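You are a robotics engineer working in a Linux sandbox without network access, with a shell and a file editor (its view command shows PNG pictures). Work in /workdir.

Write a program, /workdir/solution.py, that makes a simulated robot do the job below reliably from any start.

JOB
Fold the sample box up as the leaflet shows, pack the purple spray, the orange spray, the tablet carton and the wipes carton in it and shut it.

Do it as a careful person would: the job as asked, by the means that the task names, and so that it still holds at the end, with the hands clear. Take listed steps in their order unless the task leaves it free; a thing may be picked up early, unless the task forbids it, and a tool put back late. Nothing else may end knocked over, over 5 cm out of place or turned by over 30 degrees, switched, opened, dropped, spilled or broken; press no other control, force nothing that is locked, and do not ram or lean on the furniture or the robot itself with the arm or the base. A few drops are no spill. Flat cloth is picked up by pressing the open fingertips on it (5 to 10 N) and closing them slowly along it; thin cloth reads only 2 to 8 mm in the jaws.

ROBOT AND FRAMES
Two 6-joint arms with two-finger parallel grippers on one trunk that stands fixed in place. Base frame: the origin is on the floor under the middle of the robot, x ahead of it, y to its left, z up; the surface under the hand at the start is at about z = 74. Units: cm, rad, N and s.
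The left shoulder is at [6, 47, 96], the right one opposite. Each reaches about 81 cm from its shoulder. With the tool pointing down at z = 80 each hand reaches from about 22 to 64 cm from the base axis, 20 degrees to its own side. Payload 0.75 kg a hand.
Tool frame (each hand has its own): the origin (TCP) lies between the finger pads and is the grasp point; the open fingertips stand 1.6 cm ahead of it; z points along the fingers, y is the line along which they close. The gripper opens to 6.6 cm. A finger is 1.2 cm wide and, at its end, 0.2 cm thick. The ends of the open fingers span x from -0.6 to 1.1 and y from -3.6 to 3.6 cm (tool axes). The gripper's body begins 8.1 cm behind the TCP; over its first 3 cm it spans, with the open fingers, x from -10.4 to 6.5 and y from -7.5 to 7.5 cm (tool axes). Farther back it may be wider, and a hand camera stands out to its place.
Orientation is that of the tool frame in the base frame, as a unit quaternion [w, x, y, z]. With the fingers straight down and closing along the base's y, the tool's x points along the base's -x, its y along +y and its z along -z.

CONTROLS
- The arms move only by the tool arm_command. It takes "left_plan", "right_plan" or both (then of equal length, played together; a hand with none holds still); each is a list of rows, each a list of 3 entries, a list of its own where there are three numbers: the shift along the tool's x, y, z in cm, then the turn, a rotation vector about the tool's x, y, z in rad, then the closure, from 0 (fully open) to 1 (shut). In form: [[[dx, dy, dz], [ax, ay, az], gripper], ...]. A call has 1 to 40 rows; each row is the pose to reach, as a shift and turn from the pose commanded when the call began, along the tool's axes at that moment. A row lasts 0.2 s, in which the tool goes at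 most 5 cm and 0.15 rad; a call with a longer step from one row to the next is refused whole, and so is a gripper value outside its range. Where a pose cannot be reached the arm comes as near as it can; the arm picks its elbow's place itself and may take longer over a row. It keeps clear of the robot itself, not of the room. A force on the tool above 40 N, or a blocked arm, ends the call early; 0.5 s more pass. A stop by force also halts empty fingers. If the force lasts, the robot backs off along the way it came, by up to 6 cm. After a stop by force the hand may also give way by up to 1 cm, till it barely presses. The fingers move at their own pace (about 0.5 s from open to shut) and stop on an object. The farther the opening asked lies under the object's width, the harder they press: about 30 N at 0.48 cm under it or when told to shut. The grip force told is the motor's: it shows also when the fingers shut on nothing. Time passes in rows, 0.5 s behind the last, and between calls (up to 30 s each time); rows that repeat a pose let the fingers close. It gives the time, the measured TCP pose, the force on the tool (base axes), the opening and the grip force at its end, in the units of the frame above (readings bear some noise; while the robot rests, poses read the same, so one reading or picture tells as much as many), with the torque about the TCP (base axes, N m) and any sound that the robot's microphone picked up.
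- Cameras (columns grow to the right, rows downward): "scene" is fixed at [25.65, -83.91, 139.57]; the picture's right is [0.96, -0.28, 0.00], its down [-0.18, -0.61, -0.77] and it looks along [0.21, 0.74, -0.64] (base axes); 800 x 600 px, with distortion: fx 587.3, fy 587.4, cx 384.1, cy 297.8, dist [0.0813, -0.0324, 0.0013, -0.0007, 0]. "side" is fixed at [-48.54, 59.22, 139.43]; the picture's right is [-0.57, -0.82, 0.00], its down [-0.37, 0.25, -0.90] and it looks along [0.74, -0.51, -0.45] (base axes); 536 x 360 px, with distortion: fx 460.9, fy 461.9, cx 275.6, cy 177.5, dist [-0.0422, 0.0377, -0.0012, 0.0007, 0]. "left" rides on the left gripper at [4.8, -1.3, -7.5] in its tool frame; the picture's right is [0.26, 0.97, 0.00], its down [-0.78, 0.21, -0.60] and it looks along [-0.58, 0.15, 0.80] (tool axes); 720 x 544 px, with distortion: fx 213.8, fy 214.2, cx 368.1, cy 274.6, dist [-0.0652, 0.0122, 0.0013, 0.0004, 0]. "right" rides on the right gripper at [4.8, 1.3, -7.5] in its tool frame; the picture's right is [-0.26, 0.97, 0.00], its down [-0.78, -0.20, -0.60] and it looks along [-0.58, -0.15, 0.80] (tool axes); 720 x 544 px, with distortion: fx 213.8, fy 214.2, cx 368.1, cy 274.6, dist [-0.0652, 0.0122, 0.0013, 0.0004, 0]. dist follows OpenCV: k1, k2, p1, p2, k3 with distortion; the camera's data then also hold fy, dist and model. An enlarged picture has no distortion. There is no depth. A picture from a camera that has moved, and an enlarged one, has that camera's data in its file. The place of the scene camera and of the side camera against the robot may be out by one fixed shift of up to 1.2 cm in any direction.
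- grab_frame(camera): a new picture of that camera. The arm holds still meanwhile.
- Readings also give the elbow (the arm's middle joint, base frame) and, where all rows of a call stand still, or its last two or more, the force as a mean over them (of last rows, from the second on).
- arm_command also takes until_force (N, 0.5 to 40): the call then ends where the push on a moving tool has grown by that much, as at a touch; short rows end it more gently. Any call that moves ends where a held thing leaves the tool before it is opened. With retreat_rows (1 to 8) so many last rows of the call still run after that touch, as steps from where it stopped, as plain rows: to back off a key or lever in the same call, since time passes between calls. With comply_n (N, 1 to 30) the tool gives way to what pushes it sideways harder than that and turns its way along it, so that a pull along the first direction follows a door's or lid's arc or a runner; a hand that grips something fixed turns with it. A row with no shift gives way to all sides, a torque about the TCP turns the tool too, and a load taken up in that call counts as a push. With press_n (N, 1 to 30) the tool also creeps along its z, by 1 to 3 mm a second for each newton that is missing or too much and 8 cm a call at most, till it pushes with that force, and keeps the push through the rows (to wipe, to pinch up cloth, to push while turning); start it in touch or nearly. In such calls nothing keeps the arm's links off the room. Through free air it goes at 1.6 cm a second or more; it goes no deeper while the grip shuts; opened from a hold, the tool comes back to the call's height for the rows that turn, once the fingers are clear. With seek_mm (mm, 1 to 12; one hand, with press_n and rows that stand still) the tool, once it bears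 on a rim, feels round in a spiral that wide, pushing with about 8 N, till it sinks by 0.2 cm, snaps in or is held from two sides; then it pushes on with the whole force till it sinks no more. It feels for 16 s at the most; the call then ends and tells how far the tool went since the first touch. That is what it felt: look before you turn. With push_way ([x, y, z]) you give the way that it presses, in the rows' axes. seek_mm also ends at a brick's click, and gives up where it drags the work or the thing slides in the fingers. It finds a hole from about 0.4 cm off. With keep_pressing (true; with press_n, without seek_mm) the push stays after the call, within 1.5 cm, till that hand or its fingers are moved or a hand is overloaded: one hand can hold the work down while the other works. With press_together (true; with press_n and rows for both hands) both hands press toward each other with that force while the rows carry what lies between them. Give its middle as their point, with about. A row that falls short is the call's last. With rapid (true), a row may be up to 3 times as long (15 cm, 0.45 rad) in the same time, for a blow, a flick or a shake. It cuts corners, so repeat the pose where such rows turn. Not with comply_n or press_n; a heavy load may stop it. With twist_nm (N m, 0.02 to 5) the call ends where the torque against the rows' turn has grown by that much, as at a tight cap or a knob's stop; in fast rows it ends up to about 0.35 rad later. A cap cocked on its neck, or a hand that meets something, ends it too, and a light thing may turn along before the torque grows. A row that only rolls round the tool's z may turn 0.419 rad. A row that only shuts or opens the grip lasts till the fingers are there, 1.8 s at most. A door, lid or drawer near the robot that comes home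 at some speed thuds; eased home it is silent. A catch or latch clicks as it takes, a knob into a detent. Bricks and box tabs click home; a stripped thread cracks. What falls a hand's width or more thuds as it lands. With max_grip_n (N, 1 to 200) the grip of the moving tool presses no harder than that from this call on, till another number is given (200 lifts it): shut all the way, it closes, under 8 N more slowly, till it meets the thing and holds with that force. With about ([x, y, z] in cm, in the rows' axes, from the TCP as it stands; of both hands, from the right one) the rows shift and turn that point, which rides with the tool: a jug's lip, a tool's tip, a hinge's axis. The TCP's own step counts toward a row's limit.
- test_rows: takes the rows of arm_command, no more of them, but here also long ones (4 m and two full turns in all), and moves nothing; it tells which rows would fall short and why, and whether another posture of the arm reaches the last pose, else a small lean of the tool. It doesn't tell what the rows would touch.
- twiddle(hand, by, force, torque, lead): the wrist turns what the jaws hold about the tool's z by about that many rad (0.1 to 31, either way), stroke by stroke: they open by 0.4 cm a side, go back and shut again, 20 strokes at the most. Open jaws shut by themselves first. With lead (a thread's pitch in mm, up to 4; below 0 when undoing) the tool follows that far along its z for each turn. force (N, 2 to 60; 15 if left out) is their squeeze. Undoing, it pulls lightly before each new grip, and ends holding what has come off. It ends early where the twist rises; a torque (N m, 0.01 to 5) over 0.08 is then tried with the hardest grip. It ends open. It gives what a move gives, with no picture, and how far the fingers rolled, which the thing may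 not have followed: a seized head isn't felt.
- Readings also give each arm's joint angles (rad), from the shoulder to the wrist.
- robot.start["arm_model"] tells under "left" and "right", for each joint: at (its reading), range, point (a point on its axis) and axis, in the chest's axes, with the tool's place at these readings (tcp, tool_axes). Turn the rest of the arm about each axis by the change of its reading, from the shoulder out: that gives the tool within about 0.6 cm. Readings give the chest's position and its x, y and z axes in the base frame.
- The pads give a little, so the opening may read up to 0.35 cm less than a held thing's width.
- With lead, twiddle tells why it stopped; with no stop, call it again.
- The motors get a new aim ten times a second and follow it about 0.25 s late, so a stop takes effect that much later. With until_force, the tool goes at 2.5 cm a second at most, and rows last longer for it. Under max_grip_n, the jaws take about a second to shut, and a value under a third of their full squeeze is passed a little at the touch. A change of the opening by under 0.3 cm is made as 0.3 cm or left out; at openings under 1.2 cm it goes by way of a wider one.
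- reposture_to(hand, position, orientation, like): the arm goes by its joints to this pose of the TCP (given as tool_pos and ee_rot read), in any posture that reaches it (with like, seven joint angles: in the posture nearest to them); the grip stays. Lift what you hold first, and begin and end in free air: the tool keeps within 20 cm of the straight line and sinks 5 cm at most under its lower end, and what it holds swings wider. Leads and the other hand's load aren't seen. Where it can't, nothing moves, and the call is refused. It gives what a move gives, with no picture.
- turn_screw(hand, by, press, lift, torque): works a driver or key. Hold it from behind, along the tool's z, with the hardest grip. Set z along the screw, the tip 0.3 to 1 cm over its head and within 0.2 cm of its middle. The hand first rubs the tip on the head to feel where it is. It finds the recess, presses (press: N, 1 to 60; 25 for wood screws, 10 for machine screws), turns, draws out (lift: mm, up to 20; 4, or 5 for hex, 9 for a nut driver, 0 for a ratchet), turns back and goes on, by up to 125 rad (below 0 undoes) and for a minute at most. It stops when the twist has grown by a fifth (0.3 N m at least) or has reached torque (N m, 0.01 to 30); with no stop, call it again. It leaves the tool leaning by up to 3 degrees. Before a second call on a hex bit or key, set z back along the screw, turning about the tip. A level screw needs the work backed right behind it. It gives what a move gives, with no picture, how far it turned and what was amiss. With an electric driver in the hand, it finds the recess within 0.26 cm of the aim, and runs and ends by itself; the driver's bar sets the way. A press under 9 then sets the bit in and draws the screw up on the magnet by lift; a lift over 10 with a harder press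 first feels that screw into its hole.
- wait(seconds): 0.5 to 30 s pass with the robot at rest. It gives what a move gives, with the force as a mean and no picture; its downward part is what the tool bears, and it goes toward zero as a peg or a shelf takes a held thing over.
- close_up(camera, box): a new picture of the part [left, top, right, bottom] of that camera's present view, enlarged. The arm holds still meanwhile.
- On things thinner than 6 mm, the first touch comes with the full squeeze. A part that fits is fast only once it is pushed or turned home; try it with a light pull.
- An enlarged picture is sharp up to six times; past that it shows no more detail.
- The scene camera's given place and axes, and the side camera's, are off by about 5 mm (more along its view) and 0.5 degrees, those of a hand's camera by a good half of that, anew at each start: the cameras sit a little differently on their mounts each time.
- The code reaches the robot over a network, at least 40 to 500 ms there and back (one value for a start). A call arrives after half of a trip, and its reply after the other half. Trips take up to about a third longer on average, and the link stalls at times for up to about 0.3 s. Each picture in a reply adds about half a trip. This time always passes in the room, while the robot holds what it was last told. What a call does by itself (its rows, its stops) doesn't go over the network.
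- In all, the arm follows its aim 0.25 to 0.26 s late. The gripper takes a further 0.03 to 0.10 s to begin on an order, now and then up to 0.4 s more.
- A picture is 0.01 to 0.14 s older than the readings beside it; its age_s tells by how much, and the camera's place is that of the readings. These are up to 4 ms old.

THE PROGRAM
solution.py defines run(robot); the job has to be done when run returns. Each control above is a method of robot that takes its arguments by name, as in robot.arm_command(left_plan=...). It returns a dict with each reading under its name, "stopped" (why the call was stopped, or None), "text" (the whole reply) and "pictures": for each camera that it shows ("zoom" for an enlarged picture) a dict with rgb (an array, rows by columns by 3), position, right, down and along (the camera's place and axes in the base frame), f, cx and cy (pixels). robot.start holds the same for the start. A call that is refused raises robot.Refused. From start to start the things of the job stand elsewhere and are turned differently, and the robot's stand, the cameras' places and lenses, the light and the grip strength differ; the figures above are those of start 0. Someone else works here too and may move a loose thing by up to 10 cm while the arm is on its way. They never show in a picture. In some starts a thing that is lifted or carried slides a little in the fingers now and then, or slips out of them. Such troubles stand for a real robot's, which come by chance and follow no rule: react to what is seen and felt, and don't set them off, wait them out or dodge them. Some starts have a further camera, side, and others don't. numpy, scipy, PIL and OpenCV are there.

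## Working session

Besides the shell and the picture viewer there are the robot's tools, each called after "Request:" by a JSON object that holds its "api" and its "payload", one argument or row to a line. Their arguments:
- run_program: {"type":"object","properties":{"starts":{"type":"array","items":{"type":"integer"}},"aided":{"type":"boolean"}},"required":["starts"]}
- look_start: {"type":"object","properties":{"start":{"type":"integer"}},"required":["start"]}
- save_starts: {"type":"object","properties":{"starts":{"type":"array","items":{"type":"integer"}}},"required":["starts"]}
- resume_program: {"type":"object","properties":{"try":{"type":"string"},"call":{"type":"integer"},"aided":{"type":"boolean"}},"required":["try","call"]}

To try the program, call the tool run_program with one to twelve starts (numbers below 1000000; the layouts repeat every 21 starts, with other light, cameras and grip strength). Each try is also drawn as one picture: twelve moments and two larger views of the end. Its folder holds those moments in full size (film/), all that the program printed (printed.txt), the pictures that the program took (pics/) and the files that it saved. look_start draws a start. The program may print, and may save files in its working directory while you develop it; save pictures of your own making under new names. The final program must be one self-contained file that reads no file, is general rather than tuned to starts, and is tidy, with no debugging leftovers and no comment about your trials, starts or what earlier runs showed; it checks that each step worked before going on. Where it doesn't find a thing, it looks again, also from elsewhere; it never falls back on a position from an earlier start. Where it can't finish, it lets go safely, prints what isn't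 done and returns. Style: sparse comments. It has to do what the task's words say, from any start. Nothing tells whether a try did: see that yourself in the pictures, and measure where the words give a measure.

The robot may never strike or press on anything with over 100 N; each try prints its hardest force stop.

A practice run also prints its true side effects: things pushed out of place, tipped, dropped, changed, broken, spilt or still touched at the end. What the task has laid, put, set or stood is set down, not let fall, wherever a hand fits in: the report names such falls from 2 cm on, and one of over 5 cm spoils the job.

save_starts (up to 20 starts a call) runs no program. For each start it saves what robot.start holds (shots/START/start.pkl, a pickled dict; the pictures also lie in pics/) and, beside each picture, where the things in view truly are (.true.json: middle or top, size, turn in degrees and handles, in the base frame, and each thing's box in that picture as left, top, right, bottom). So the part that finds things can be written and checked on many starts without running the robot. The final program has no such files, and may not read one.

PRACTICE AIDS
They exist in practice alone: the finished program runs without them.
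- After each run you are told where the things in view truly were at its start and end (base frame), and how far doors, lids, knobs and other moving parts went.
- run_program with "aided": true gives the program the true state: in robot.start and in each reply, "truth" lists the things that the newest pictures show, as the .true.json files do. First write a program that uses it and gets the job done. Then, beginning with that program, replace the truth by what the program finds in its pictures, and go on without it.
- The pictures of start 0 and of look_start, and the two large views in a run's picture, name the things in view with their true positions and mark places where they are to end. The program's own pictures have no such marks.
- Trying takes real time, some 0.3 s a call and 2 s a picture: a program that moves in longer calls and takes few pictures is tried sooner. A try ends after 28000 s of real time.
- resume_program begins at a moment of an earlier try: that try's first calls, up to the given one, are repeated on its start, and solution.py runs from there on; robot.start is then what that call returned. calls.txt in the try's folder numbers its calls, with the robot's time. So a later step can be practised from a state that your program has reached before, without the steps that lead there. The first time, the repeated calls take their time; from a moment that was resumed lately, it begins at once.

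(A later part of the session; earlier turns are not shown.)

```bash
cd /workdir && cat src/a_math.py src/b_arm.py
```

```text
import functools
import itertools
from collections import namedtuple

import cv2
import numpy as np
from scipy.optimize import least_squares
from scipy.spatial import ConvexHull
from scipy.spatial.transform import Rotation

HANDS = ('left', 'right')
TABLE = 74.0
OPEN = 6.6
EX, EY, UP = np.eye(3)


class Trouble(Exception):
    """A step cannot be done as planned."""


class Stopped(Trouble):
    """A move did not run to its end."""


def unit(v):
    v = np.asarray(v, float)
    return v / np.linalg.norm(v)


def turn(vector):
    return cv2.Rodrigues(np.asarray(vector, float))[0]


def about(axis, degrees):
    return turn(np.asarray(axis, float) * np.radians(degrees))


def rotvec(R):
    return Rotation.from_matrix(R).as_rotvec()


def frame(z, y):
    z = unit(z)
    y = unit(y - z * (y @ z))
    return np.column_stack([np.cross(y, z), y, z])


def sind(a):
    return np.sin(np.radians(a))


def cosd(a):
    return np.cos(np.radians(a))


def wrap(degrees, period=360):
    return (degrees + period / 2) % period - period / 2


# ---------------------------------------------------------------- arms

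Pose = namedtuple('Pose', 'p R w push', defaults=(OPEN, (0, 0, 0)))
MOST_READING = 31.0
TIP_Z, TIP_X, TIP_HALF, TIP_THICK, FACE_LEAN = 1.6, 0.25, 0.58, 0.2, 0.1


def tip_pose(point, R, w, side=0, push=(0, 0, 0)):
    """Pose that puts the lowest corner of a fingertip (side -1 or 1; 0: between them) at point."""
    x = TIP_X - TIP_HALF * np.clip(R[2, 0] / 0.05, -1, 1)
    return Pose(point - R @ [x, side * (w / 2 + TIP_THICK), TIP_Z], R, w, push)


def blend(a, b, f):
    return Pose(a.p + (b.p - a.p) * f, a.R @ turn(rotvec(a.R.T @ b.R) * f), a.w + (b.w - a.w) * f,
                np.add(a.push, np.subtract(b.push, a.push) * f))


def between(start, way, step, swing):
    """The poses of way with as many put between that no step is longer than step and swing."""
    rows = []
    for goal in way:
        n = max(np.linalg.norm(goal.p - start.p) / step, np.linalg.norm(rotvec(start.R.T @ goal.R)) / swing,
                np.linalg.norm(np.subtract(goal.push, start.push)) / 5, abs(goal.w - start.w) / 1.5, 1)
        n = int(np.ceil(n - 1e-6))
        rows += [blend(start, goal, (i + 1) / n) for i in range(n)]
        start = goal
    return rows


class Arm:
    """Kinematics of one arm, its calibration, and what its soft joints have to be told."""
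    UPPER, CRANK, FORE, HAND = np.hypot(30, 6), np.arctan2(6, 30), 30.0, 20.0
    LOW = np.array([-3.054, -1.815, 0.035, -3.054, -1.832, -3.054])
    HIGH = np.array([3.054, 1.221, 3.106, 3.054, 2.199, 3.054])
    PLAY = np.array([2.5, 18, 8.3, 3.3, 4.8, 3.8]) / 1000
    STIFF = np.array([300, 200, 420, 90, 140, 20])

    def __init__(self, hand):
        self.hand = hand
        self.side = 1 if hand == 'left' else -1
        self.base = np.array([6.0, 47.0 * self.side, 96.0])
        self.sign = np.array([-self.side, 1, 1, -self.side, 1, -self.side])
        self.calibrate(np.zeros(12))
        self.q = self.goal = self.want = self.told = None
        self.trail = []
        self.lag, self.bias = np.zeros(6), np.zeros(6)

    def calibrate(self, errors):
        """errors: joint offsets (rad), shift (cm) and tilt (rad) of the arm's foot."""
        self.offsets, self.shift, self.tilt = errors[:6], errors[6:9], turn(errors[9:12])

    def chain(self, q):
        a = q * self.sign
        R1 = turn(UP * a[0])
        elbow = self.base + R1 @ [np.sin(a[1] + self.CRANK), 0, np.cos(a[1] + self.CRANK)] * self.UPPER
        R3 = R1 @ turn(EY * (a[1] + a[2]))
        wrist = elbow + R3[:, 2] * self.FORE
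        R4 = R3 @ turn(UP * a[3])
        R = R4 @ turn(EY * a[4]) @ turn(UP * a[5])
        axes = np.array([UP, R1[:, 1], R1[:, 1], R3[:, 2], R4[:, 1], R[:, 2]]) * self.sign[:, None]
        return wrist + R[:, 2] * self.HAND, R, axes, np.array([self.base, self.base, elbow, wrist, wrist, wrist])

    def place(self, q):
        """Where the tool truly is at these joint readings."""
        p, R = self.chain(q + self.offsets)[:2]
        return self.base + self.shift + self.tilt @ (p - self.base), self.tilt @ R

    def solve(self, p, R):
        """Joint readings that truly put the tool there (nan out of reach); takes stacks of poses."""
        R = self.tilt.T @ R
        x, y, z = np.moveaxis((p - self.shift - self.base) @ self.tilt - R[..., 2] * self.HAND, -1, 0)
        c = (x * x + y * y + z * z - self.UPPER ** 2 - self.FORE ** 2) / (2 * self.UPPER * self.FORE)
        bend, waist = np.arccos(np.where(np.abs(c) <= 1, c, np.nan)), np.arctan2(y, x)
        rise = np.arctan2(np.hypot(x, y), z) - np.arctan2(self.FORE * np.sin(bend), self.UPPER + self.FORE * c)
        cw, sw, cf, sf = np.cos(waist), np.sin(waist), np.cos(rise + bend), np.sin(rise + bend)
        forearm = np.stack([cw * cf, sw * cf, -sf, -sw, cw, 0 * cw, cw * sf, sw * sf, cf], -1)
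        M = forearm.reshape(x.shape + (3, 3)) @ R
        q = [waist, rise - self.CRANK, bend + self.CRANK, np.arctan2(M[..., 1, 2], M[..., 0, 2]),
             np.arccos(np.clip(M[..., 2, 2], -1, 1)), np.arctan2(M[..., 2, 1], -M[..., 2, 0])]
        return np.stack(q, -1) * self.sign - self.offsets

    def slack(self, q):
        """How far (rad) the joints are from their stops and from a straight wrist."""
        room = np.minimum(np.minimum(q - self.LOW, self.HIGH - q).min(-1), q[..., 4] - 0.3)
        return np.nan_to_num(room, nan=-1.0)

    def sag(self, q):
        _, R, axes, _ = self.chain(q)
        hand = axes @ np.cross(UP, R[:, 2])
        upper, fore = np.sin(q[1] + self.CRANK), np.sin(q[1] + q[2])
        return np.array([0, 21 * upper + 12.5 * fore, 5.5 * fore, 8 * hand[3], 5 * hand[4], 0]) / 1000

    def reading(self, q, ways, push):
        """The force that would be read, friction and all, while the joints move those ways; takes stacks."""
        waist, shoulder, elbow, _, wrist, _ = np.moveaxis(100 * self.PLAY * self.STIFF * self.sign * ways, -1, 0)
        heading, a, b = q[..., 0] * self.sign[0], q[..., 1] + self.CRANK, q[..., 1] + q[..., 2]
        shoulder, elbow = shoulder - wrist * np.cos(q[..., 3]), elbow - wrist * np.cos(q[..., 3])
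        r, z = self.UPPER * np.sin(a) + self.FORE * np.sin(b), self.UPPER * np.cos(a) + self.FORE * np.cos(b)
        size = self.FORE * self.UPPER * np.sin(a - b)
        out, round_ = (elbow * r - shoulder * self.FORE * np.sin(b)) / size, waist / r
        force = [out * np.cos(heading) - round_ * np.sin(heading), out * np.sin(heading) + round_ * np.cos(heading),
                 (elbow * z - shoulder * self.FORE * np.cos(b)) / size]
        return np.linalg.norm(np.stack(force, -1) + push, axis=-1)

    def aim(self, pose):
        """The pose to command next, allowing for sag, friction and the push that is wanted."""
        q = self.solve(pose.p, pose.R)
        if self.slack(q) < 0:
            raise Trouble(f'the {self.hand} arm cannot reach {np.round(pose.p)}')
        p, R, axes, points = self.chain(q)
        levers = np.cross(axes, p + R[:, 2] * TIP_Z - points) / 100
        q = q + levers @ pose.push / self.STIFF
        moving = np.abs(q - self.goal) > 0.001
        self.lag[moving] = np.sign(q - self.goal)[moving]
        self.goal[moving] = q[moving]
        spare, force = np.zeros(6), np.linalg.norm(pose.push)
        if force > 1:
            way = np.divide(pose.push, force)
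            friction = np.linalg.solve(np.hstack([levers, axes]), self.PLAY * self.STIFF * self.lag)[:3]
            along = friction @ way
            room = np.sqrt(max(MOST_READING ** 2 - friction @ friction + along ** 2, 0)) - along - force
            spare = levers @ way * max(min(np.clip(-along, 0, max(force - 12, 0)), room), -force / 4) / self.STIFF
        self.want = pose
        self.expect = np.linalg.solve(np.hstack([levers, axes]), (self.PLAY * self.lag + spare) * self.STIFF)[:3] + pose.push #DEBUG
        return self.chain(self.goal + spare - self.sag(q) - self.bias + self.PLAY * self.lag)[:2]


class Body:
    """Both arms and the calls that move them."""

    def __init__(self, robot):
        self.robot = robot
        self.arm = {h: Arm(h) for h in HANDS}
        self.clicks = 0
        self.read(robot.start)

    def read(self, reply):
        self.reply = reply
        self.clicks += sum(line.count('click') for line in reply['text'].splitlines() if line.startswith('heard'))
        for h, arm in self.arm.items():
            arm.q = np.delete(reply[h + '_joint angles'], 2)

    def opening(self, hand):
        return self.reply[hand + '_opening']

    def squeeze(self, hand):
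        return self.reply[hand + '_finger_force']

    def pose(self, hand):
        return Pose(*self.arm[hand].place(self.arm[hand].q), self.opening(hand))

    def rezero(self, hand):
        """Command an absolute pose at the arm's present place, since rows count from the last command."""
        arm = self.arm[hand]
        q = np.clip(arm.q - arm.sag(arm.q), arm.LOW + 0.005, arm.HIGH - 0.005)
        p, R = arm.chain(q)[:2]
        try:
            self.read(self.robot.reposture_to(
                hand=hand, position=p.tolist(), like=np.insert(q, 2, 0).tolist(),
                orientation=np.roll(Rotation.from_matrix(R).as_quat(), 1).tolist()))
        except self.robot.Refused:
            pass
        w = arm.want.w if arm.want else self.opening(hand)
        arm.told, arm.goal, arm.want = (p, R), arm.q.copy(), self.pose(hand)._replace(w=w)
        arm.lag, arm.bias = np.clip((q + arm.sag(q) - arm.q) / arm.PLAY, -1, 1), np.zeros(6)

    def move(self, ways, step=2.0, swing=0.09, **options):
        """Take each hand through its list of poses."""
        for h in ways:
            if self.arm[h].told is None:
                self.rezero(h)
        rows = {h: between(self.arm[h].want, way, step, swing) for h, way in ways.items()}
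        count = max(map(len, rows.values()))
        for h in ways:
            self.arm[h].trail += rows[h]
        try:
            aims = {h: [(*self.arm[h].aim(r), r.w) for r in rows[h] + rows[h][-1:] * (count - len(rows[h]))]
                    for h in ways}
            while count:
                turned = [max(np.linalg.norm(rotvec(self.arm[h].told[1].T @ aims[h][i][1])) for h in ways)
                          for i in range(min(count, 40))]
                n = next((i for i, angle in enumerate(turned) if angle > 2.6), len(turned))
                self.send({h: aims[h][:n] for h in ways}, options)
                aims, count = {h: aims[h][n:] for h in ways}, count - n
        except Trouble:
            for h in ways:
                self.arm[h].told = None
            raise

    def send(self, aims, options):
        plans = {}
        for h, rows in aims.items():
            p0, R0 = self.arm[h].told
            plans[h + '_plan'] = [[(R0.T @ (p - p0)).tolist(), rotvec(R0.T @ R).tolist(),
                                   float(np.clip(1 - w / OPEN, 0, 1))] for p, R, w in rows]
        try:
            verdict = self.robot.test_rows(**plans)
            if any('fall short' in key for key in verdict):
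                raise Stopped('a move would fall short: ' + verdict['text'])
            self.read(self.robot.arm_command(**plans, **options))
        except self.robot.Refused as why:
            raise Stopped(f'a move was refused: {why}')
        for h in aims: #DEBUG
            if globals().get('FORCES') and np.linalg.norm(self.arm[h].want.push) > 1: print('   F', h, np.round(self.reply[h + '_force']), 'exp', np.round(-self.arm[h].expect), 'push', round(self.arm[h].want.push[2]), 'off', self.pose(h).p - self.arm[h].want.p, 'lag', self.arm[h].lag[:3].astype(int), len(aims[h])) #DEBUG
        if self.reply['stopped']:
            raise Stopped(f"a move was stopped: {self.reply['stopped']}")
        for h, rows in aims.items():
            self.arm[h].told = rows[-1][:2]

    def trim(self, hand):
        """Learn by how much the joints have missed their goal in free air."""
        arm = self.arm[hand]
        arm.bias += np.clip(arm.q - arm.goal, -0.015, 0.015)
```

```bash
cd /workdir && cat src/c_box.py src/f_plan.py
```

```text
# ---------------------------------------------------------------- the box and the hand as shapes

CARD = 0.3
Panel = namedtuple('Panel', 'parent hinge out outline')


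def box_panels():
    """The blank, laid flat: +y is the front, -y the lid; '+' names the side at +x."""
    def whole(half):
        return half + [(-x, y) for x, y in half[::-1]]

    spec = {
        'floor': (None, (0, 0), (0, 0), whole([(9.65, -8.15), (9.65, 8.15)])),
        'front': ('floor', (0, 8.15), (0, 1), whole([(9.7, 8.15), (9.7, 12.95)])),
        'rim': ('front', (0, 12.95), (0, 1), whole([(9.35, 12.95), (9.3, 13.64)])),
        'inner': ('rim', (0, 13.64), (0, 1), whole([(9.3, 13.64), (9.0, 18.2), (6.9, 18.2), (6.8, 18.48),
                                                    (3.8, 18.48), (3.67, 18.2)])),
        'back': ('floor', (0, -8.15), (0, -1), whole([(9.7, -8.15), (9.7, -12.98)])),
        'lid': ('back', (0, -12.98), (0, -1), whole([(9.18, -12.98), (9.18, -28.3)])),
        'flap': ('lid', (0, -28.3), (0, -1), whole([(8.65, -28.3), (7.5, -32.25)])),
    }
    paired = {
        'side': ('floor', (9.65, 0), (1, 0), [(9.65, -7.83), (14.42, -7.83), (14.42, 7.83), (9.65, 7.83)]),
        'fore ear': ('side', (12, 7.83), (0, 1), [(9.9, 7.83), (14.2, 7.83), (14.2, 11.7), (13.2, 13.72), (9.9, 13.72)]),
        'rear ear': ('side', (12, -7.83), (0, -1),
                     [(9.9, -7.83), (14.2, -7.83), (14.2, -11.45), (13.2, -13.4), (9.9, -13.4)]),
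        'wing': ('lid', (9.18, -22), (1, 0), [(9.18, -13.0), (11.5, -15.3), (13.1, -18), (13.1, -26.1), (9.18, -27.6)]),
    }
    for name, (parent, hinge, out, outline) in paired.items():
        for mark, m in (('+', (1, 1)), ('-', (-1, 1))):
            spec[name + mark] = (parent + mark * (parent == 'side'), np.multiply(hinge, m), np.multiply(out, m),
                                 np.multiply(outline, m))
    panels = {}
    for name, (parent, hinge, out, outline) in spec.items():
        outline = np.array(outline, float)
        if cv2.contourArea(outline.astype('f4'), True) < 0:
            outline = outline[::-1]
        panels[name] = Panel(parent, np.array([*hinge, CARD / 2]), np.array([*out, 0.0]),
                             np.column_stack([outline, np.full(len(outline), CARD / 2)]))
    return panels


def panel_points(panel):
    corners = panel.outline
    points = [np.linspace(a, b, int(np.linalg.norm(b - a) / 0.5) + 1, endpoint=False)
              for a, b in zip(corners, np.roll(corners, -1, 0))]
    low, high = corners.min(0), corners.max(0)
    inside = [(x, y, CARD / 2) for x in np.arange(low[0] + 1, high[0], 1.2) for y in np.arange(low[1] + 1, high[1], 1.2)
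              if cv2.pointPolygonTest(corners[:, :2].astype('f4'), (x, y), False) > 0]
    return np.vstack(points + [np.reshape(inside, (-1, 3))])


PANELS = box_panels()
PANEL_POINTS = {name: panel_points(panel) for name, panel in PANELS.items()}
CREASES = [name for name in PANELS if name != 'floor']


@functools.lru_cache(256)
def panel_frames(angles):
    """For each panel (R, t) from the flat blank into the box's frame."""
    frames = {'floor': (np.eye(3), np.zeros(3))}
    for name, angle in zip(CREASES, angles):
        panel = PANELS[name]
        R, t = frames[panel.parent]
        fold = about(np.cross(panel.out, UP), angle)
        frames[name] = (R @ fold, R @ (panel.hinge - fold @ panel.hinge) + t)
    return frames


class Box:
    """Where the box stands and how far each crease is folded (degrees)."""

    def __init__(self, x, y, yaw, angles=None):
        self.x, self.y, self.yaw = x, y, yaw
        self.angles = dict(angles or dict.fromkeys(CREASES, 0.0))

    @property
    def origin(self):
        return np.array([self.x, self.y, TABLE])

    @property
    def R(self):
        return about(UP, self.yaw)

    def world(self, points):
        return np.asarray(points) @ self.R.T + self.origin

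    def local(self, points):
        return (np.asarray(points) - self.origin) @ self.R

    def poses(self, poses):
        R = self.R
        return [Pose(R @ a.p + self.origin, R @ a.R, a.w, R @ a.push) for a in poses]

    def folded(self, change):
        return Box(self.x, self.y, self.yaw, {**self.angles, **change})

    def frames(self):
        return panel_frames(tuple(self.angles[name] for name in CREASES))

    def at(self, name, flat):
        R, t = self.frames[name]
        return np.asarray(flat) @ R.T + t

    def points(self, names=PANELS):
        return np.vstack([self.at(name, PANEL_POINTS[name]) for name in names])

    def top(self):
        return self.points()[:, 2].max()


def block(xs, ys, zs):
    return np.array(list(itertools.product(xs, ys, zs)), float)


FINGER = np.vstack([block((TIP_X - TIP_HALF, TIP_X + TIP_HALF), (0, TIP_THICK), (TIP_Z,)),
                    block((-2.6, 2.4), (0.55, 2.45), (-3.8,)), block((-2.95, 2.85), (0.7, 2.7), (-5.3,)),
                    block((-2.0, 2.0), (0.9, 2.8), (-7.8,))])
HOUSING = [block((-1.9, 1.9), (-7.6, 7.6), (-7.7, -10.3)), block((-3.4, 3.4), (-7.6, 7.6), (-9.8, -10.3)),
           block((1.8, 6.5), (-2.7, 2.7), (-7.3, -9.9)), block((-4.2, 3.2), (-3.6, 3.6), (-9.0, -23.0)),
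           np.vstack([block((-10.2,), (-2.4, 2.4), (-9.8,)), block((-11.4,), (-2.4, 2.4), (-12.2,)),
                      block((-7.4, -4.0), (-2.4, 2.4), (-14.2,)), block((-4.0,), (-2.4, 2.4), (-11.5,))])]
FINGER_FACES = ConvexHull(FINGER).equations
HOUSING_FACES = [ConvexHull(part).equations for part in HOUSING]
HOUSING_POINTS = np.vstack(HOUSING)
HOUSING_CLOUD = np.unique([(a + b) / 2 for part in HOUSING for a in part for b in part], axis=0)


def finger_corners(w):
    one = FINGER + [0, w / 2, 0]
    return np.vstack([one, one * [1, -1, 1]])


def finger_gap(pose, points):
    """About how far the nearest of the points is from the fingers (below 0: inside)."""
    local = (points - pose.p) @ pose.R
    local[:, 1] = np.abs(local[:, 1]) - pose.w / 2
    return (local @ FINGER_FACES[:, :3].T + FINGER_FACES[:, 3]).max(1).min(initial=99)


def housing_gap(pose, points):
    local = (points - pose.p) @ pose.R
    local = local[(local[:, 2] < -2) & (np.abs(local[:, :2]) < 16).all(1)]
    return min((local @ faces[:, :3].T + faces[:, 3]).max(1).min(initial=99) for faces in HOUSING_FACES)


def hands_gap(a, b):
    """About how far two hands are from each other."""
    gaps = []
    for one, other in ((a, b), (b, a)):
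        points = np.vstack([finger_corners(one.w), HOUSING_CLOUD]) @ one.R.T + one.p
        gaps += [housing_gap(other, points), finger_gap(other, points)]
    return min(gaps)


# ---------------------------------------------------------------- choosing and reaching a way to work

Option = namedtuple('Option', 'cost poses folds touches pin args team held', defaults=([], None, None, None, None))
Choice = namedtuple('Choice', 'hand option hold shift')
PLATFORM_X, PLATFORM_TOP = 18.3, 87.0
WORK_X, WORK_Y = 58.0, -44.0
LEANS = (0, 12, -12, 24, -24, 34, -34, 42, -42)
DOWN = frame(-UP, EY)


def other(hand):
    return HANDS[hand == 'left']


def attitudes(leans):
    """(lean, orientation) of a hand that points down, leaning and spun every way."""
    return [(lean, about([cosd(heading), sind(heading), 0], lean) @ about(UP, spin) @ DOWN) for lean in leans
            for heading in range(0, 360 if lean else 1, 45) for spin in range(0, 360, 45)]


def hand_corners(pose):
    return np.vstack([finger_corners(pose.w), HOUSING_POINTS]) @ pose.R.T + pose.p


def shifted(pose, by):
    return pose._replace(p=pose.p + by, push=(0, 0, 0))


def lifted(pose, height):
    """The pose raised till no part of the hand is lower than height."""
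    return shifted(pose, UP * max(0.0, height - hand_corners(pose)[:, 2].min()))


def standing(point, R, w=0.0):
    """The pose whose fingertips just stand on point."""
    pose = Pose(point - R @ [TIP_X, 0, TIP_Z], R, w)
    return shifted(pose, UP * (point[2] - (finger_corners(w) @ R[2]).min() - pose.p[2]))


class Planner:
    """Picks the hands, their leans and, if need be, a better place for the box; takes the hands there."""

    def __init__(self, body):
        self.body = body
        self.box = self.home = self.table_edge = None
        self.things, self.platform = np.zeros((0, 3)), PLATFORM_X
        self.caution, self.failed, self.nudge = 0.0, [], dict.fromkeys(HANDS, 0.0)

    def clear_height(self):
        return max(self.box.top, 4.0) + 2.5

    def hover(self, pose):
        return lifted(pose, self.clear_height())

    def clears_box(self, option):
        others = [n for n in PANELS if n not in option.touches]
        steps = list(zip(option.poses, option.folds))
        for pose, folds in (steps[0], steps[-1]):
            steps += [(blend(pose, self.hover(pose), f), folds) for f in (0.25, 0.5, 0.75)]
        for pose, folds in steps:
            box = self.box.folded(folds)
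            raised = box.points(others)
            if ((HOUSING_POINTS @ pose.R[2]).min() + pose.p[2] < 1.3 or housing_gap(pose, box.points()) < 0.8
                    or finger_gap(pose, raised[raised[:, 2] > 0.5]) < 0.3):
                return False
        return True

    def in_room(self, points):
        """Whether the points stay over the near part of the table or over ground that the blank has covered."""
        X, Y, height = self.home.local(points).T
        x, y = points[:, 0] - 0.4 * height, points[:, 1] + 1.3 * height
        return (((x < WORK_X) & (y > WORK_Y)) | ((X - 0.4 * height < 15.5) & (Y + 1.3 * height > -33.5) & (y > WORK_Y - 4))).all()

    def clears_room(self, poses):
        for pose in poses:
            corners = hand_corners(pose)
            if not self.in_room(corners):
                return False
            if len(self.things) and min(housing_gap(pose, self.things), finger_gap(pose, self.things)) < 0.5:
                return False
        return True

    def strain(self, hand, poses, shifts):
        """For each shift of the poses, how near the arm comes to its stops and to a stop by force (inf: beyond)."""
        arm = self.body.arm[hand]
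        p, push = np.array([a.p for a in poses]) + shifts[:, None], np.array([a.push for a in poses], float)
        q = arm.solve(p, np.broadcast_to([a.R for a in poses], p.shape + (3,)))
        slack, steps = arm.slack(q).min(1), np.diff(q, axis=1)
        ways = np.clip(steps / 0.015, -1, 1)
        peak = np.hstack([arm.reading(q[:, :-1], ways, np.minimum(np.abs(push[:-1]), np.abs(push[1:])) * np.sign(push[1:])),
                          arm.reading(q[:, 1:], ways, push[1:]),
                          arm.reading(q[:, [0, -1]], np.array([0, 1, -1, 0, 0.5, 0]), 0)]).max(1) + self.caution
        cost = (np.maximum(0.25 - slack, 0) * 6) ** 2 + (np.maximum(peak - 29, 0) / 4.5) ** 3
        return np.where((slack > 0.06) & (np.abs(steps) < 2.0).all((1, 2)) & (peak < 42 + self.caution), cost, np.inf)

    def places(self):
        """Shifts of the box that keep it on ground that it has covered or toward the robot."""
        points = self.box.world(self.box.points()[::3])
        shifts = [np.zeros(3)]
        for x, y in itertools.product(np.arange(-15, 13, 1.5), range(-12, 13, 2)):
            shift = np.array([x, y, 0.0])
            if (np.hypot(x, y) > 1 and self.in_room(points + shift) and self.box.x + x > self.table_edge + 5
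                    and points[:, 0].min() + x > 12 and points[:, 1].max() + y < max(self.home.y + 20, 12)):
                if not len(self.things) or np.linalg.norm(
                        (points + shift)[:, None, :2] - self.things[::4, :2], axis=2).min() > 1.2:
                    shifts.append(shift)
        return np.array(shifts)

    def ranked(self, hand, options, shifts, toll):
        """(cost for each shift, option, its poses in the room) of the options in reach, the cheapest first."""
        found = []
        for option in options:
            placed = self.box.poses([self.hover(option.poses[0]), *option.poses, self.hover(option.poses[-1])])
            cost = option.cost + toll + self.strain(hand, placed, shifts)
            cost += 3 * sum(hand == who and np.trace(R.T @ option.poses[0].R) > 2.97 for who, R in self.failed)
            if option.pin is not None:
                cost[self.box.world(option.pin)[0] + shifts[:, 0] < self.table_edge + 1] = np.inf
            if np.isfinite(cost.min()):
                corners = np.vstack([hand_corners(pose) for pose in placed])
                cost[corners[corners[:, 2] < PLATFORM_TOP, 0].min(initial=99) + shifts[:, 0] < self.platform] = np.inf
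            if np.isfinite(cost.min()):
                found.append((cost, option, placed))
        return sorted(found, key=lambda entry: entry[0].min())

    def choose(self, options, hands=HANDS, holds=(), may_shift=True):
        """The best way to do one of the options, with the other hand at one of the holds if any are given."""
        shifts = self.places() if may_shift else np.zeros((1, 3))
        toll = np.where(shifts.any(1), 1.5 + 0.15 * np.linalg.norm(shifts, axis=1), 0)
        pairs, verdicts = [], {}
        for hand in hands:
            work = self.ranked(hand, options, shifts, toll)
            rest = self.ranked(other(hand), holds, shifts, 0) if holds and work else [(0 * toll, None, [])]
            costs = np.array([b[0] for b in rest]).reshape(-1, len(shifts))
            pairs += [(least, hand, a, b) for a in work for b, least in zip(rest, (a[0] + costs).min(1)) if least < np.inf]

        def usable(option):
            if id(option) not in verdicts:
                verdicts[id(option)] = option is None or self.clears_box(option)
            return verdicts[id(option)]

        best, choice, patience = np.inf, None, 4000
        for least, hand, (cost, option, placed), (more, hold, held) in sorted(pairs, key=lambda pair: pair[0]):
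            if least >= best or not patience:
                break
            if hold and hold.team != option.team or not (usable(option) and usable(hold)):
                continue
            patience -= 1
            if hold and any(hands_gap(a, b) < 2.0 for b in held[:2] for a in placed[:option.held][::-1]):
                continue
            cost = cost + more
            for k in np.argsort(cost)[:30]:
                if cost[k] < best and self.clears_room([shifted(a, shifts[k]) for a in placed + held]):
                    best, choice = cost[k], Choice(hand, option, hold, shifts[k])
        if not choice:
            raise Trouble('no hand can get there')
        return choice

    def go(self, hand, poses, **options):
        """Move through poses that are given in the box's frame."""
        self.body.move({hand: [a._replace(p=a.p + UP * self.nudge[hand]) for a in self.box.poses(poses)]}, **options)

    def route(self, hand, goal):
        """A way to a pose in free air, by the joints and over the box."""
        arm = self.body.arm[hand]
        height = TABLE + (self.clear_height() if self.box else 15.0) - 0.3
        start = lifted(self.body.pose(hand), height)
        a, b = arm.solve(start.p, start.R), arm.solve(goal.p, goal.R)
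        if min(arm.slack(a), arm.slack(b)) < 0:
            raise Trouble(f'the {hand} arm cannot get over the box')
        steps = np.linspace(0, 1, int(np.abs(b - a).max() / 0.12) + 2)[1:-1]
        return [start] + [lifted(Pose(*arm.place(a + (b - a) * f), start.w + (goal.w - start.w) * f), height)
                          for f in steps] + [goal]

    def travel(self, hand, goal):
        self.body.rezero(hand)
        self.body.arm[hand].trail, self.nudge[hand] = [], 0.0
        self.body.move({hand: self.route(hand, goal)}, step=4.0, swing=0.13)
        self.body.arm[hand].trail = []

    def park(self, hand):
        goal = Pose(np.array([27.0, 36.0 * self.body.arm[hand].side, 98.0]), DOWN)
        if np.linalg.norm(self.body.pose(hand).p - goal.p) > 3:
            self.travel(hand, goal)

    def come_over(self, hand, pose):
        """Bring the hand over a pose that is given in the box's frame; the other one makes way if need be."""
        goal = self.box.poses([self.hover(pose)])[0]
        there = self.body.pose(other(hand))
        if min(hands_gap(a, there) for a in self.route(hand, goal)) < 2.0:
            self.park(other(hand))
        self.travel(hand, goal)
```

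```bash
cd /workdir && sed -n 1,290p src/g_fold.py
```

```text
# ---------------------------------------------------------------- folding

PIN_FORCE, HOLD_FORCE, FOLD_GRIP, MOST_TILT = 21.0, 15.5, 14.5, 46.0
YIELD, SET = 15.0, 0.62
SWINGS = [(4, 4), (4, 20), (4, 36), (14, 14), (14, 30), (14, 42), (20, 4), (24, 24), (24, 42), (34, 4), (34, 18), (34, 34),
          (42, 14), (42, 28), (42, 42)]
FRONT_CHAIN = ['front', 'rim', 'inner']
LID_NAMES = ['back', 'lid', 'flap', 'wing+', 'wing-', 'rear ear+', 'rear ear-'] #DEBUG
LOCKED = {'front': 90.0, 'rim': 79.0, 'inner': 100.0}


def rest_of(bent):
    """Where a crease comes to rest after it has been bent that far."""
    return SET * max(bent - YIELD, 0)


class Section:
    """A cut across a chain of parallel creases: s runs outward from the first one, h up from the table."""

    def __init__(self, chain, along, lean, side):
        self.chain, self.along, self.lean, self.side = chain, along, lean, side
        panel = PANELS[chain[0]]
        self.out = panel.out
        self.axis = np.cross(self.out, UP)
        self.foot = panel.hinge * [1, 1, 0] + self.axis * along
        last = PANEL_POINTS[chain[-1]] - self.foot
        self.lengths = np.diff([(PANELS[name].hinge - self.foot) @ self.out for name in chain]
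                               + [(last[np.abs(last @ self.axis) < 0.8] @ self.out).max()])

    def faces(self, angles):
        """Points (panel, face, place along it, s and h) on the outer and the inner face of each panel."""
        a = np.cumsum([angles[name] for name in self.chain])
        ways, normals = np.column_stack([cosd(a), sind(a)]), np.column_stack([-sind(a), cosd(a)])
        spans = ways * self.lengths[:, None]
        middles = (np.cumsum(spans, 0) - spans + [0, CARD / 2])[:, None] + np.linspace(0, 1, 49)[:, None] * spans[:, None]
        return np.stack([middles + normals[:, None] * face for face in (-CARD / 2, CARD / 2)], 1)

    def place(self, tip, tilt, w, force=0.0, finger=-1, swing=0.0):
        """The pose with the inner (-1) or the outer (1) fingertip at tip."""
        R = about(self.axis, tilt) @ about(self.out, self.lean + swing) @ frame(-UP, self.out * self.side)
        return tip_pose(self.foot + self.out * tip[0] + UP * tip[1], R, w, finger * self.side, -UP * force)

    @staticmethod
    def reach(points, tip, tilt):
        """How far points are from the inner fingertip along the jaws and up the finger."""
        s, h = (np.reshape(points, (-1, 2)) - tip).T
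        return s * cosd(tilt) + h * sind(tilt), h * cosd(tilt) - s * sind(tilt)

    def width(self, points, tip, tilt):
        """The opening at which the outer finger touches."""
        across, up = self.reach(points, tip, tilt)
        return (across - TIP_THICK - FACE_LEAN * np.maximum(up, 0))[up > -0.05].max(initial=0)


class Stroke(Section):
    """One finger pins the panel beside a crease; the other takes the flap's edge and the hand rolls over the pin."""
    LEVEL = -np.degrees(CARD / 6.0)

    def __init__(self, box, chain, goal, along, lean=0, swing=0, side=1):
        super().__init__(chain, along, lean, side)
        self.start, self.swing = {name: box.angles[name] for name in chain}, swing
        faces = self.faces(self.start)
        self.flat = faces[-1, 0, -1, 1] < 1.5
        self.force = PIN_FORCE if self.flat else HOLD_FORCE
        self.pin = np.array([max(self.width(faces, [0, CARD], self.LEVEL) + 0.45 - OPEN, -4.6), CARD])
        self.course = self.plan_course(max(goal - sum(self.start.values()), 2.0))
        self.bent = sum(self.start.values()) + self.course[-1][0]
        self.gained = len(chain) * rest_of(self.bent / len(chain)) - sum(self.start.values())

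    def folds(self, gain):
        return {name: angle + max(gain, 0) / len(self.chain) for name, angle in self.start.items()}

    def pose(self, tilt, w, force=0.0, height=0.0):
        return self.place(self.pin + [0, height], tilt, w, force, swing=self.swing * (tilt - self.LEVEL) / MOST_TILT)

    def way_out(self):
        _, tilt, w = self.course[-1]
        if self.flat:
            return [self.pose(tilt, min(w + more, OPEN), 12) for more in (0.3, 0.6, 0.9)]
        return [self.pose(tilt, max(w, 4.0), 10), self.pose(min(tilt, 26), OPEN, 6)]

    def plan_course(self, rise):
        """(fold gained, tilt, opening) as the edge sticks to the finger, as far as the hand may tilt."""
        depth = self.reach(self.faces(self.start)[-1, 0, -1], self.pin, self.LEVEL)[1][0]
        course, tilt = [], self.LEVEL
        for gain in np.linspace(0, rise, int(rise / 2.5) + 2):
            faces = self.faces(self.folds(gain))
            span = faces[-1, 0, -1] - self.pin
            sticking = np.degrees(np.arctan2(span[1], span[0]) - np.arcsin(min(depth / np.hypot(*span), 1)))
            steep = sum(self.start.values()) + gain
            tilt = max(tilt, sticking if steep < 80 else 0, steep - 78)
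            if tilt > MOST_TILT and steep - MOST_TILT < 60:
                break
            tilt = min(tilt, MOST_TILT)
            across, up = self.reach(faces[-1], self.pin, tilt)
            touch = faces[-1].reshape(-1, 2)[np.argmax(np.where(up > -0.05, across - FACE_LEAN * up, -9))]
            if gain and (np.hypot(*touch) < 2.4 or (across + FACE_LEAN * up)[up > 0].min(initial=9) < 0.5):
                break
            course.append((gain, tilt, self.width(faces, self.pin, tilt)))
        return course

    def option(self, cost, lean, swing, side):
        self.lean, self.swing, self.side = lean, swing, side
        keys = [self.course[k] for k in (0, len(self.course) // 2, -1)]
        poses = [self.pose(tilt, w if gain else OPEN, self.force) for gain, tilt, w in keys] + self.way_out()[-1:]
        return Option(cost, poses, [self.folds(g) for g in [k[0] for k in keys] + [self.gained]], self.chain,
                      self.foot + self.out * self.pin[0], (self.along, lean, swing, side))


class Prise(Section):
    """The outer finger, leaning back like a ramp, slips under the front flap and lifts it."""
    TILT, DEPTH, RAMP = -40, 1.6, 54

    def __init__(self, along, lean, side):
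        super().__init__(FRONT_CHAIN, along, lean, side)
        self.states = [{'front': a, 'rim': min(a / 2, 12), 'inner': min(a / 2, 12)} for a in np.linspace(7, 58, 13)]
        tips = [np.array([11.2, 0.15]), np.array([9.3, 0.15])]
        for state in self.states:
            steep = max(sum(state.values()), self.RAMP)
            tips.append(self.faces(state)[-1, 0, -1] - self.DEPTH * np.array([cosd(steep), sind(steep)]) + [0.16, -0.13])
        self.poses = [self.place(tip, self.TILT, 5.0, finger=1) for tip in tips]
        self.states = [{}, {}] + self.states

    def option(self, cost, team):
        keys = [0, 1, 8, -1]
        return Option(cost, [self.poses[k] for k in keys], [self.states[k] for k in keys], FRONT_CHAIN, None, self, team=team)


class Roll(Section):
    """The inner finger takes the inner wall over; the outer one follows behind the front wall, at the gap."""
    # front fold, top fold, tilt, depth, gap, push
    KEYS = [(55, 25, -26, 1.6, -9, 6), (86, 34, -22, 1.5, -9, 6), (85, 64, -16, 1.3, 0.6, 12), (84, 95, -10, 1.2, 0.6, 13),
            (86, 122, -4, 1.2, 0.3, 14), (89, 150, 5, 1.2, 0, 8), (91, 180, 5, 1.2, 0, 0)]

    def __init__(self, box, along, lean, side):
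        super().__init__(FRONT_CHAIN, along, lean, side)
        front, top = box.angles['front'], box.angles['rim'] + box.angles['inner']
        keys = [(front, top, -26, 1.5, -9, 0)] + [key for key in self.KEYS if key[0] + key[1] > front + top + 15]
        self.poses, self.states = [], []
        for f in np.linspace(0, len(keys) - 1, 5 * len(keys) - 4):
            front, top, tilt, depth, gap, push = [np.interp(f, range(len(keys)), column) for column in zip(*keys)]
            state = {'front': front, 'rim': min(0.75 * top, 90), 'inner': max(0.25 * top, top - 90)}
            faces, steep = self.faces(state), max(front + top, 112 + tilt)
            tip = faces[-1, 0, -1] - depth * np.array([cosd(steep), sind(steep)]) - [TIP_THICK * (steep > 180), 0]
            pose = self.place(tip, tilt, np.clip(self.width(faces, tip, tilt) + gap, 0.3, OPEN))
            self.poses.append(pose._replace(push=push * (UP * cosd(steep) - self.out * sind(steep))))
            self.states.append(state)
        self.poses.insert(0, shifted(self.poses[0], self.out * 1.2))
        self.states.insert(0, self.states[0])

    def option(self, cost):
        keys = [0, *range(6, len(self.poses), 5)]
        return Option(cost, [self.poses[k] for k in keys], [self.states[k] for k in keys],
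                      FRONT_CHAIN + ['fore ear+', 'fore ear-'], None, self)


def lid_state(total):
    back = np.interp(total, (50, 100), (50, 90)) if total > 50 else total
    return {'back': back, 'lid': total - back}


class Lift:
    """The hand takes a wing, which pivots between the fingertips, and draws the back wall up by it."""

    def __init__(self, box, mark, side, top, tilt):
        self.args, wing, sign = (mark, side, top, tilt), 'wing' + mark, int(mark + '1')
        self.states, self.poses = [], []
        for f in np.linspace(0, 1, 19):
            state = {'back': box.angles['back'] * (1 - f) + top * f, 'lid': box.angles['lid'] * (1 - f) + 3 * f}
            point = box.folded(state).at(wing, [11.3 * sign, -19.8, CARD / 2])
            R = about(-EX, tilt * f - 10 * (1 - f)) @ frame(-UP, EX * side)
            outward = UP * sind(state['back']) - EY * cosd(state['back'])
            self.states.append(state)
            self.poses.append(Pose(point - R @ [TIP_X, 0, TIP_Z], R, 0.0, 2 * outward))

    def option(self, cost):
        keys = [0, 9, 18, 10]
        return Option(cost, [self.poses[k]._replace(w=2.5 * (k in (0, 10))) for k in keys], [self.states[k] for k in keys],
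                      ['wing' + self.args[0]], None, self.args, team=self.args[2])


class Push(Section):
    """Shut fingers take the lid over from behind."""
    HELD, AJAR, TUCKED = 150, 162.5, 168.5

    def __init__(self, box, lean, side, tilt):
        super().__init__(['back', 'lid'], 0, lean, side)
        self.tilt, self.lid = tilt, box.angles['lid']
        self.totals = np.linspace(box.angles['back'] + self.lid - 9, self.HELD, 30)
        self.first = shifted(self.pose(self.totals[0]), self.out * 3.0)

    def state(self, total):
        lid = max(lid_state(total)['lid'], self.lid)
        return {'back': total - lid, 'lid': lid}

    def pose(self, total, force=0.0):
        tilt = np.interp(total, (50, 110), (self.tilt, -32))
        steep, depth = max(total, 112 + tilt), np.interp(total, (40, 95), (3.8, 3.0))
        tip = self.faces(self.state(total))[1, 0, -1] - depth * np.array([cosd(steep), sind(steep)])
        return self.place(tip + [0.2 * sind(steep), 0], tilt, 0.0)._replace(
            push=force * (UP * cosd(total) - self.out * sind(total)))

    def option(self, cost):
        keys = [self.totals[0], 75, 110, self.HELD, self.TUCKED, 180]
        return Option(cost, [self.first] + [self.pose(a) for a in keys], [{}] + [self.state(a) for a in keys],
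                      ['lid', 'flap'], None, self, held=-2)


def tuck_pose(R, y, z):
    """The pose whose shut fingertips reach in as far as y and down to z."""
    pose = standing(np.array([0, y, z]), R)
    tips = finger_corners(0)[finger_corners(0)[:, 2] > 0] @ R.T + pose.p
    return shifted(pose, EY * (y - tips[:, 1].min()))


def ear_pose(box, ear, angle, R, gap=0.0):
    """The pose in which the shut fingers touch an ear from outside when it stands at that angle."""
    panel, there = PANELS[ear], box.folded({ear: angle})
    point = there.at(ear, [np.sign(panel.hinge[0]) * 12.55, panel.hinge[1] + panel.out[1] * 4.2, 0])
    outward = -there.frames[ear][0][:, 2]
    pose = standing(point, R)
    tip = finger_corners(0)[finger_corners(0)[:, 2] > 0] @ R.T + pose.p
    upper = finger_corners(0)[finger_corners(0)[:, 2] == FINGER[4, 2]] @ R.T + pose.p
    part = 1.5 / np.maximum(upper[:, 2] - tip[:, 2], 1.5)
    shape = np.vstack([tip, tip + (upper - tip) * part[:, None]])
    return shifted(pose, outward * (gap - ((shape - point) @ outward).min()))


class Folder:
    def __init__(self, planner, eyes):
        self.plan, self.eyes, self.body = planner, eyes, planner.body
        self.chosen = (None, DOWN)

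    def prepare(self, make_options, hands=HANDS, make_holds=list):
        """Choose how to work, move the box if that helps, come over the place and look once more."""
        for _ in range(4):
            choice = self.plan.choose(make_options(), hands, make_holds())
            if choice.shift.any():
                self.drag(choice.shift)
                continue
            before, self.chosen = self.plan.box, (choice.hand, choice.option.poses[0].R)
            if choice.hold:
                self.plan.come_over(other(choice.hand), choice.hold.poses[0])
            else:
                self.plan.park(other(choice.hand))
            self.plan.come_over(choice.hand, choice.option.poses[0])
            if choice.hold:
                self.plan.come_over(other(choice.hand), choice.hold.poses[0])
            self.eyes.look(choice.hand)
            if np.linalg.norm(self.plan.box.origin - before.origin) < 1.0:
                return choice
        raise Trouble('the box does not stay where it is put')

    def attempt(self, action, *args):
        """Do a step; if a move in it is stopped, get both hands clear and look again."""
        try:
            return action(*args)
        except Stopped as why:
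            print(why)
            self.plan.platform += 0.6 * ("robot's body" in str(why))
            self.plan.caution = min(self.plan.caution + 0.7 * ('passed its limit' in str(why)), 4.0)
            self.plan.failed.append(self.chosen)
            for hand in HANDS:
                self.get_clear(hand)
            self.eyes.look(HANDS[1])

    def get_clear(self, hand):
        """Go back along the way that the hand has come, then up."""
        arm = self.body.arm[hand]
        trail = arm.trail
        for _ in range(4):
            self.body.rezero(hand)
            here = self.body.pose(hand)
            apart = [np.linalg.norm(a.p - here.p) + 10 * np.linalg.norm(rotvec(a.R.T @ here.R)) for a in trail]
            trail = trail[:np.argmin(apart)] if trail else []
            back = [here] + [a._replace(w=max(a.w, here.w), push=np.multiply(a.push, 0.5)) for a in trail[::-2]]
            arm.trail = []
            try:
                return self.body.move({hand: back + [lifted(back[-1], TABLE + self.plan.clear_height())]})
            except Stopped as why:
                print(why)

    def come_down(self, hand, pose, stop=0.8):
        self.body.arm[hand].trail = []
        self.plan.go(hand, [self.plan.hover(pose), shifted(pose, UP * stop)])
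        self.body.trim(hand)

    def holds(self, spots, folds=({},)):
        """Ways to press on the floor with shut fingers."""
        return [Option((lean / 40) ** 2 + 0.2 * rank, [standing(np.array([*spot, CARD]), R)._replace(push=-UP * HOLD_FORCE)]
```

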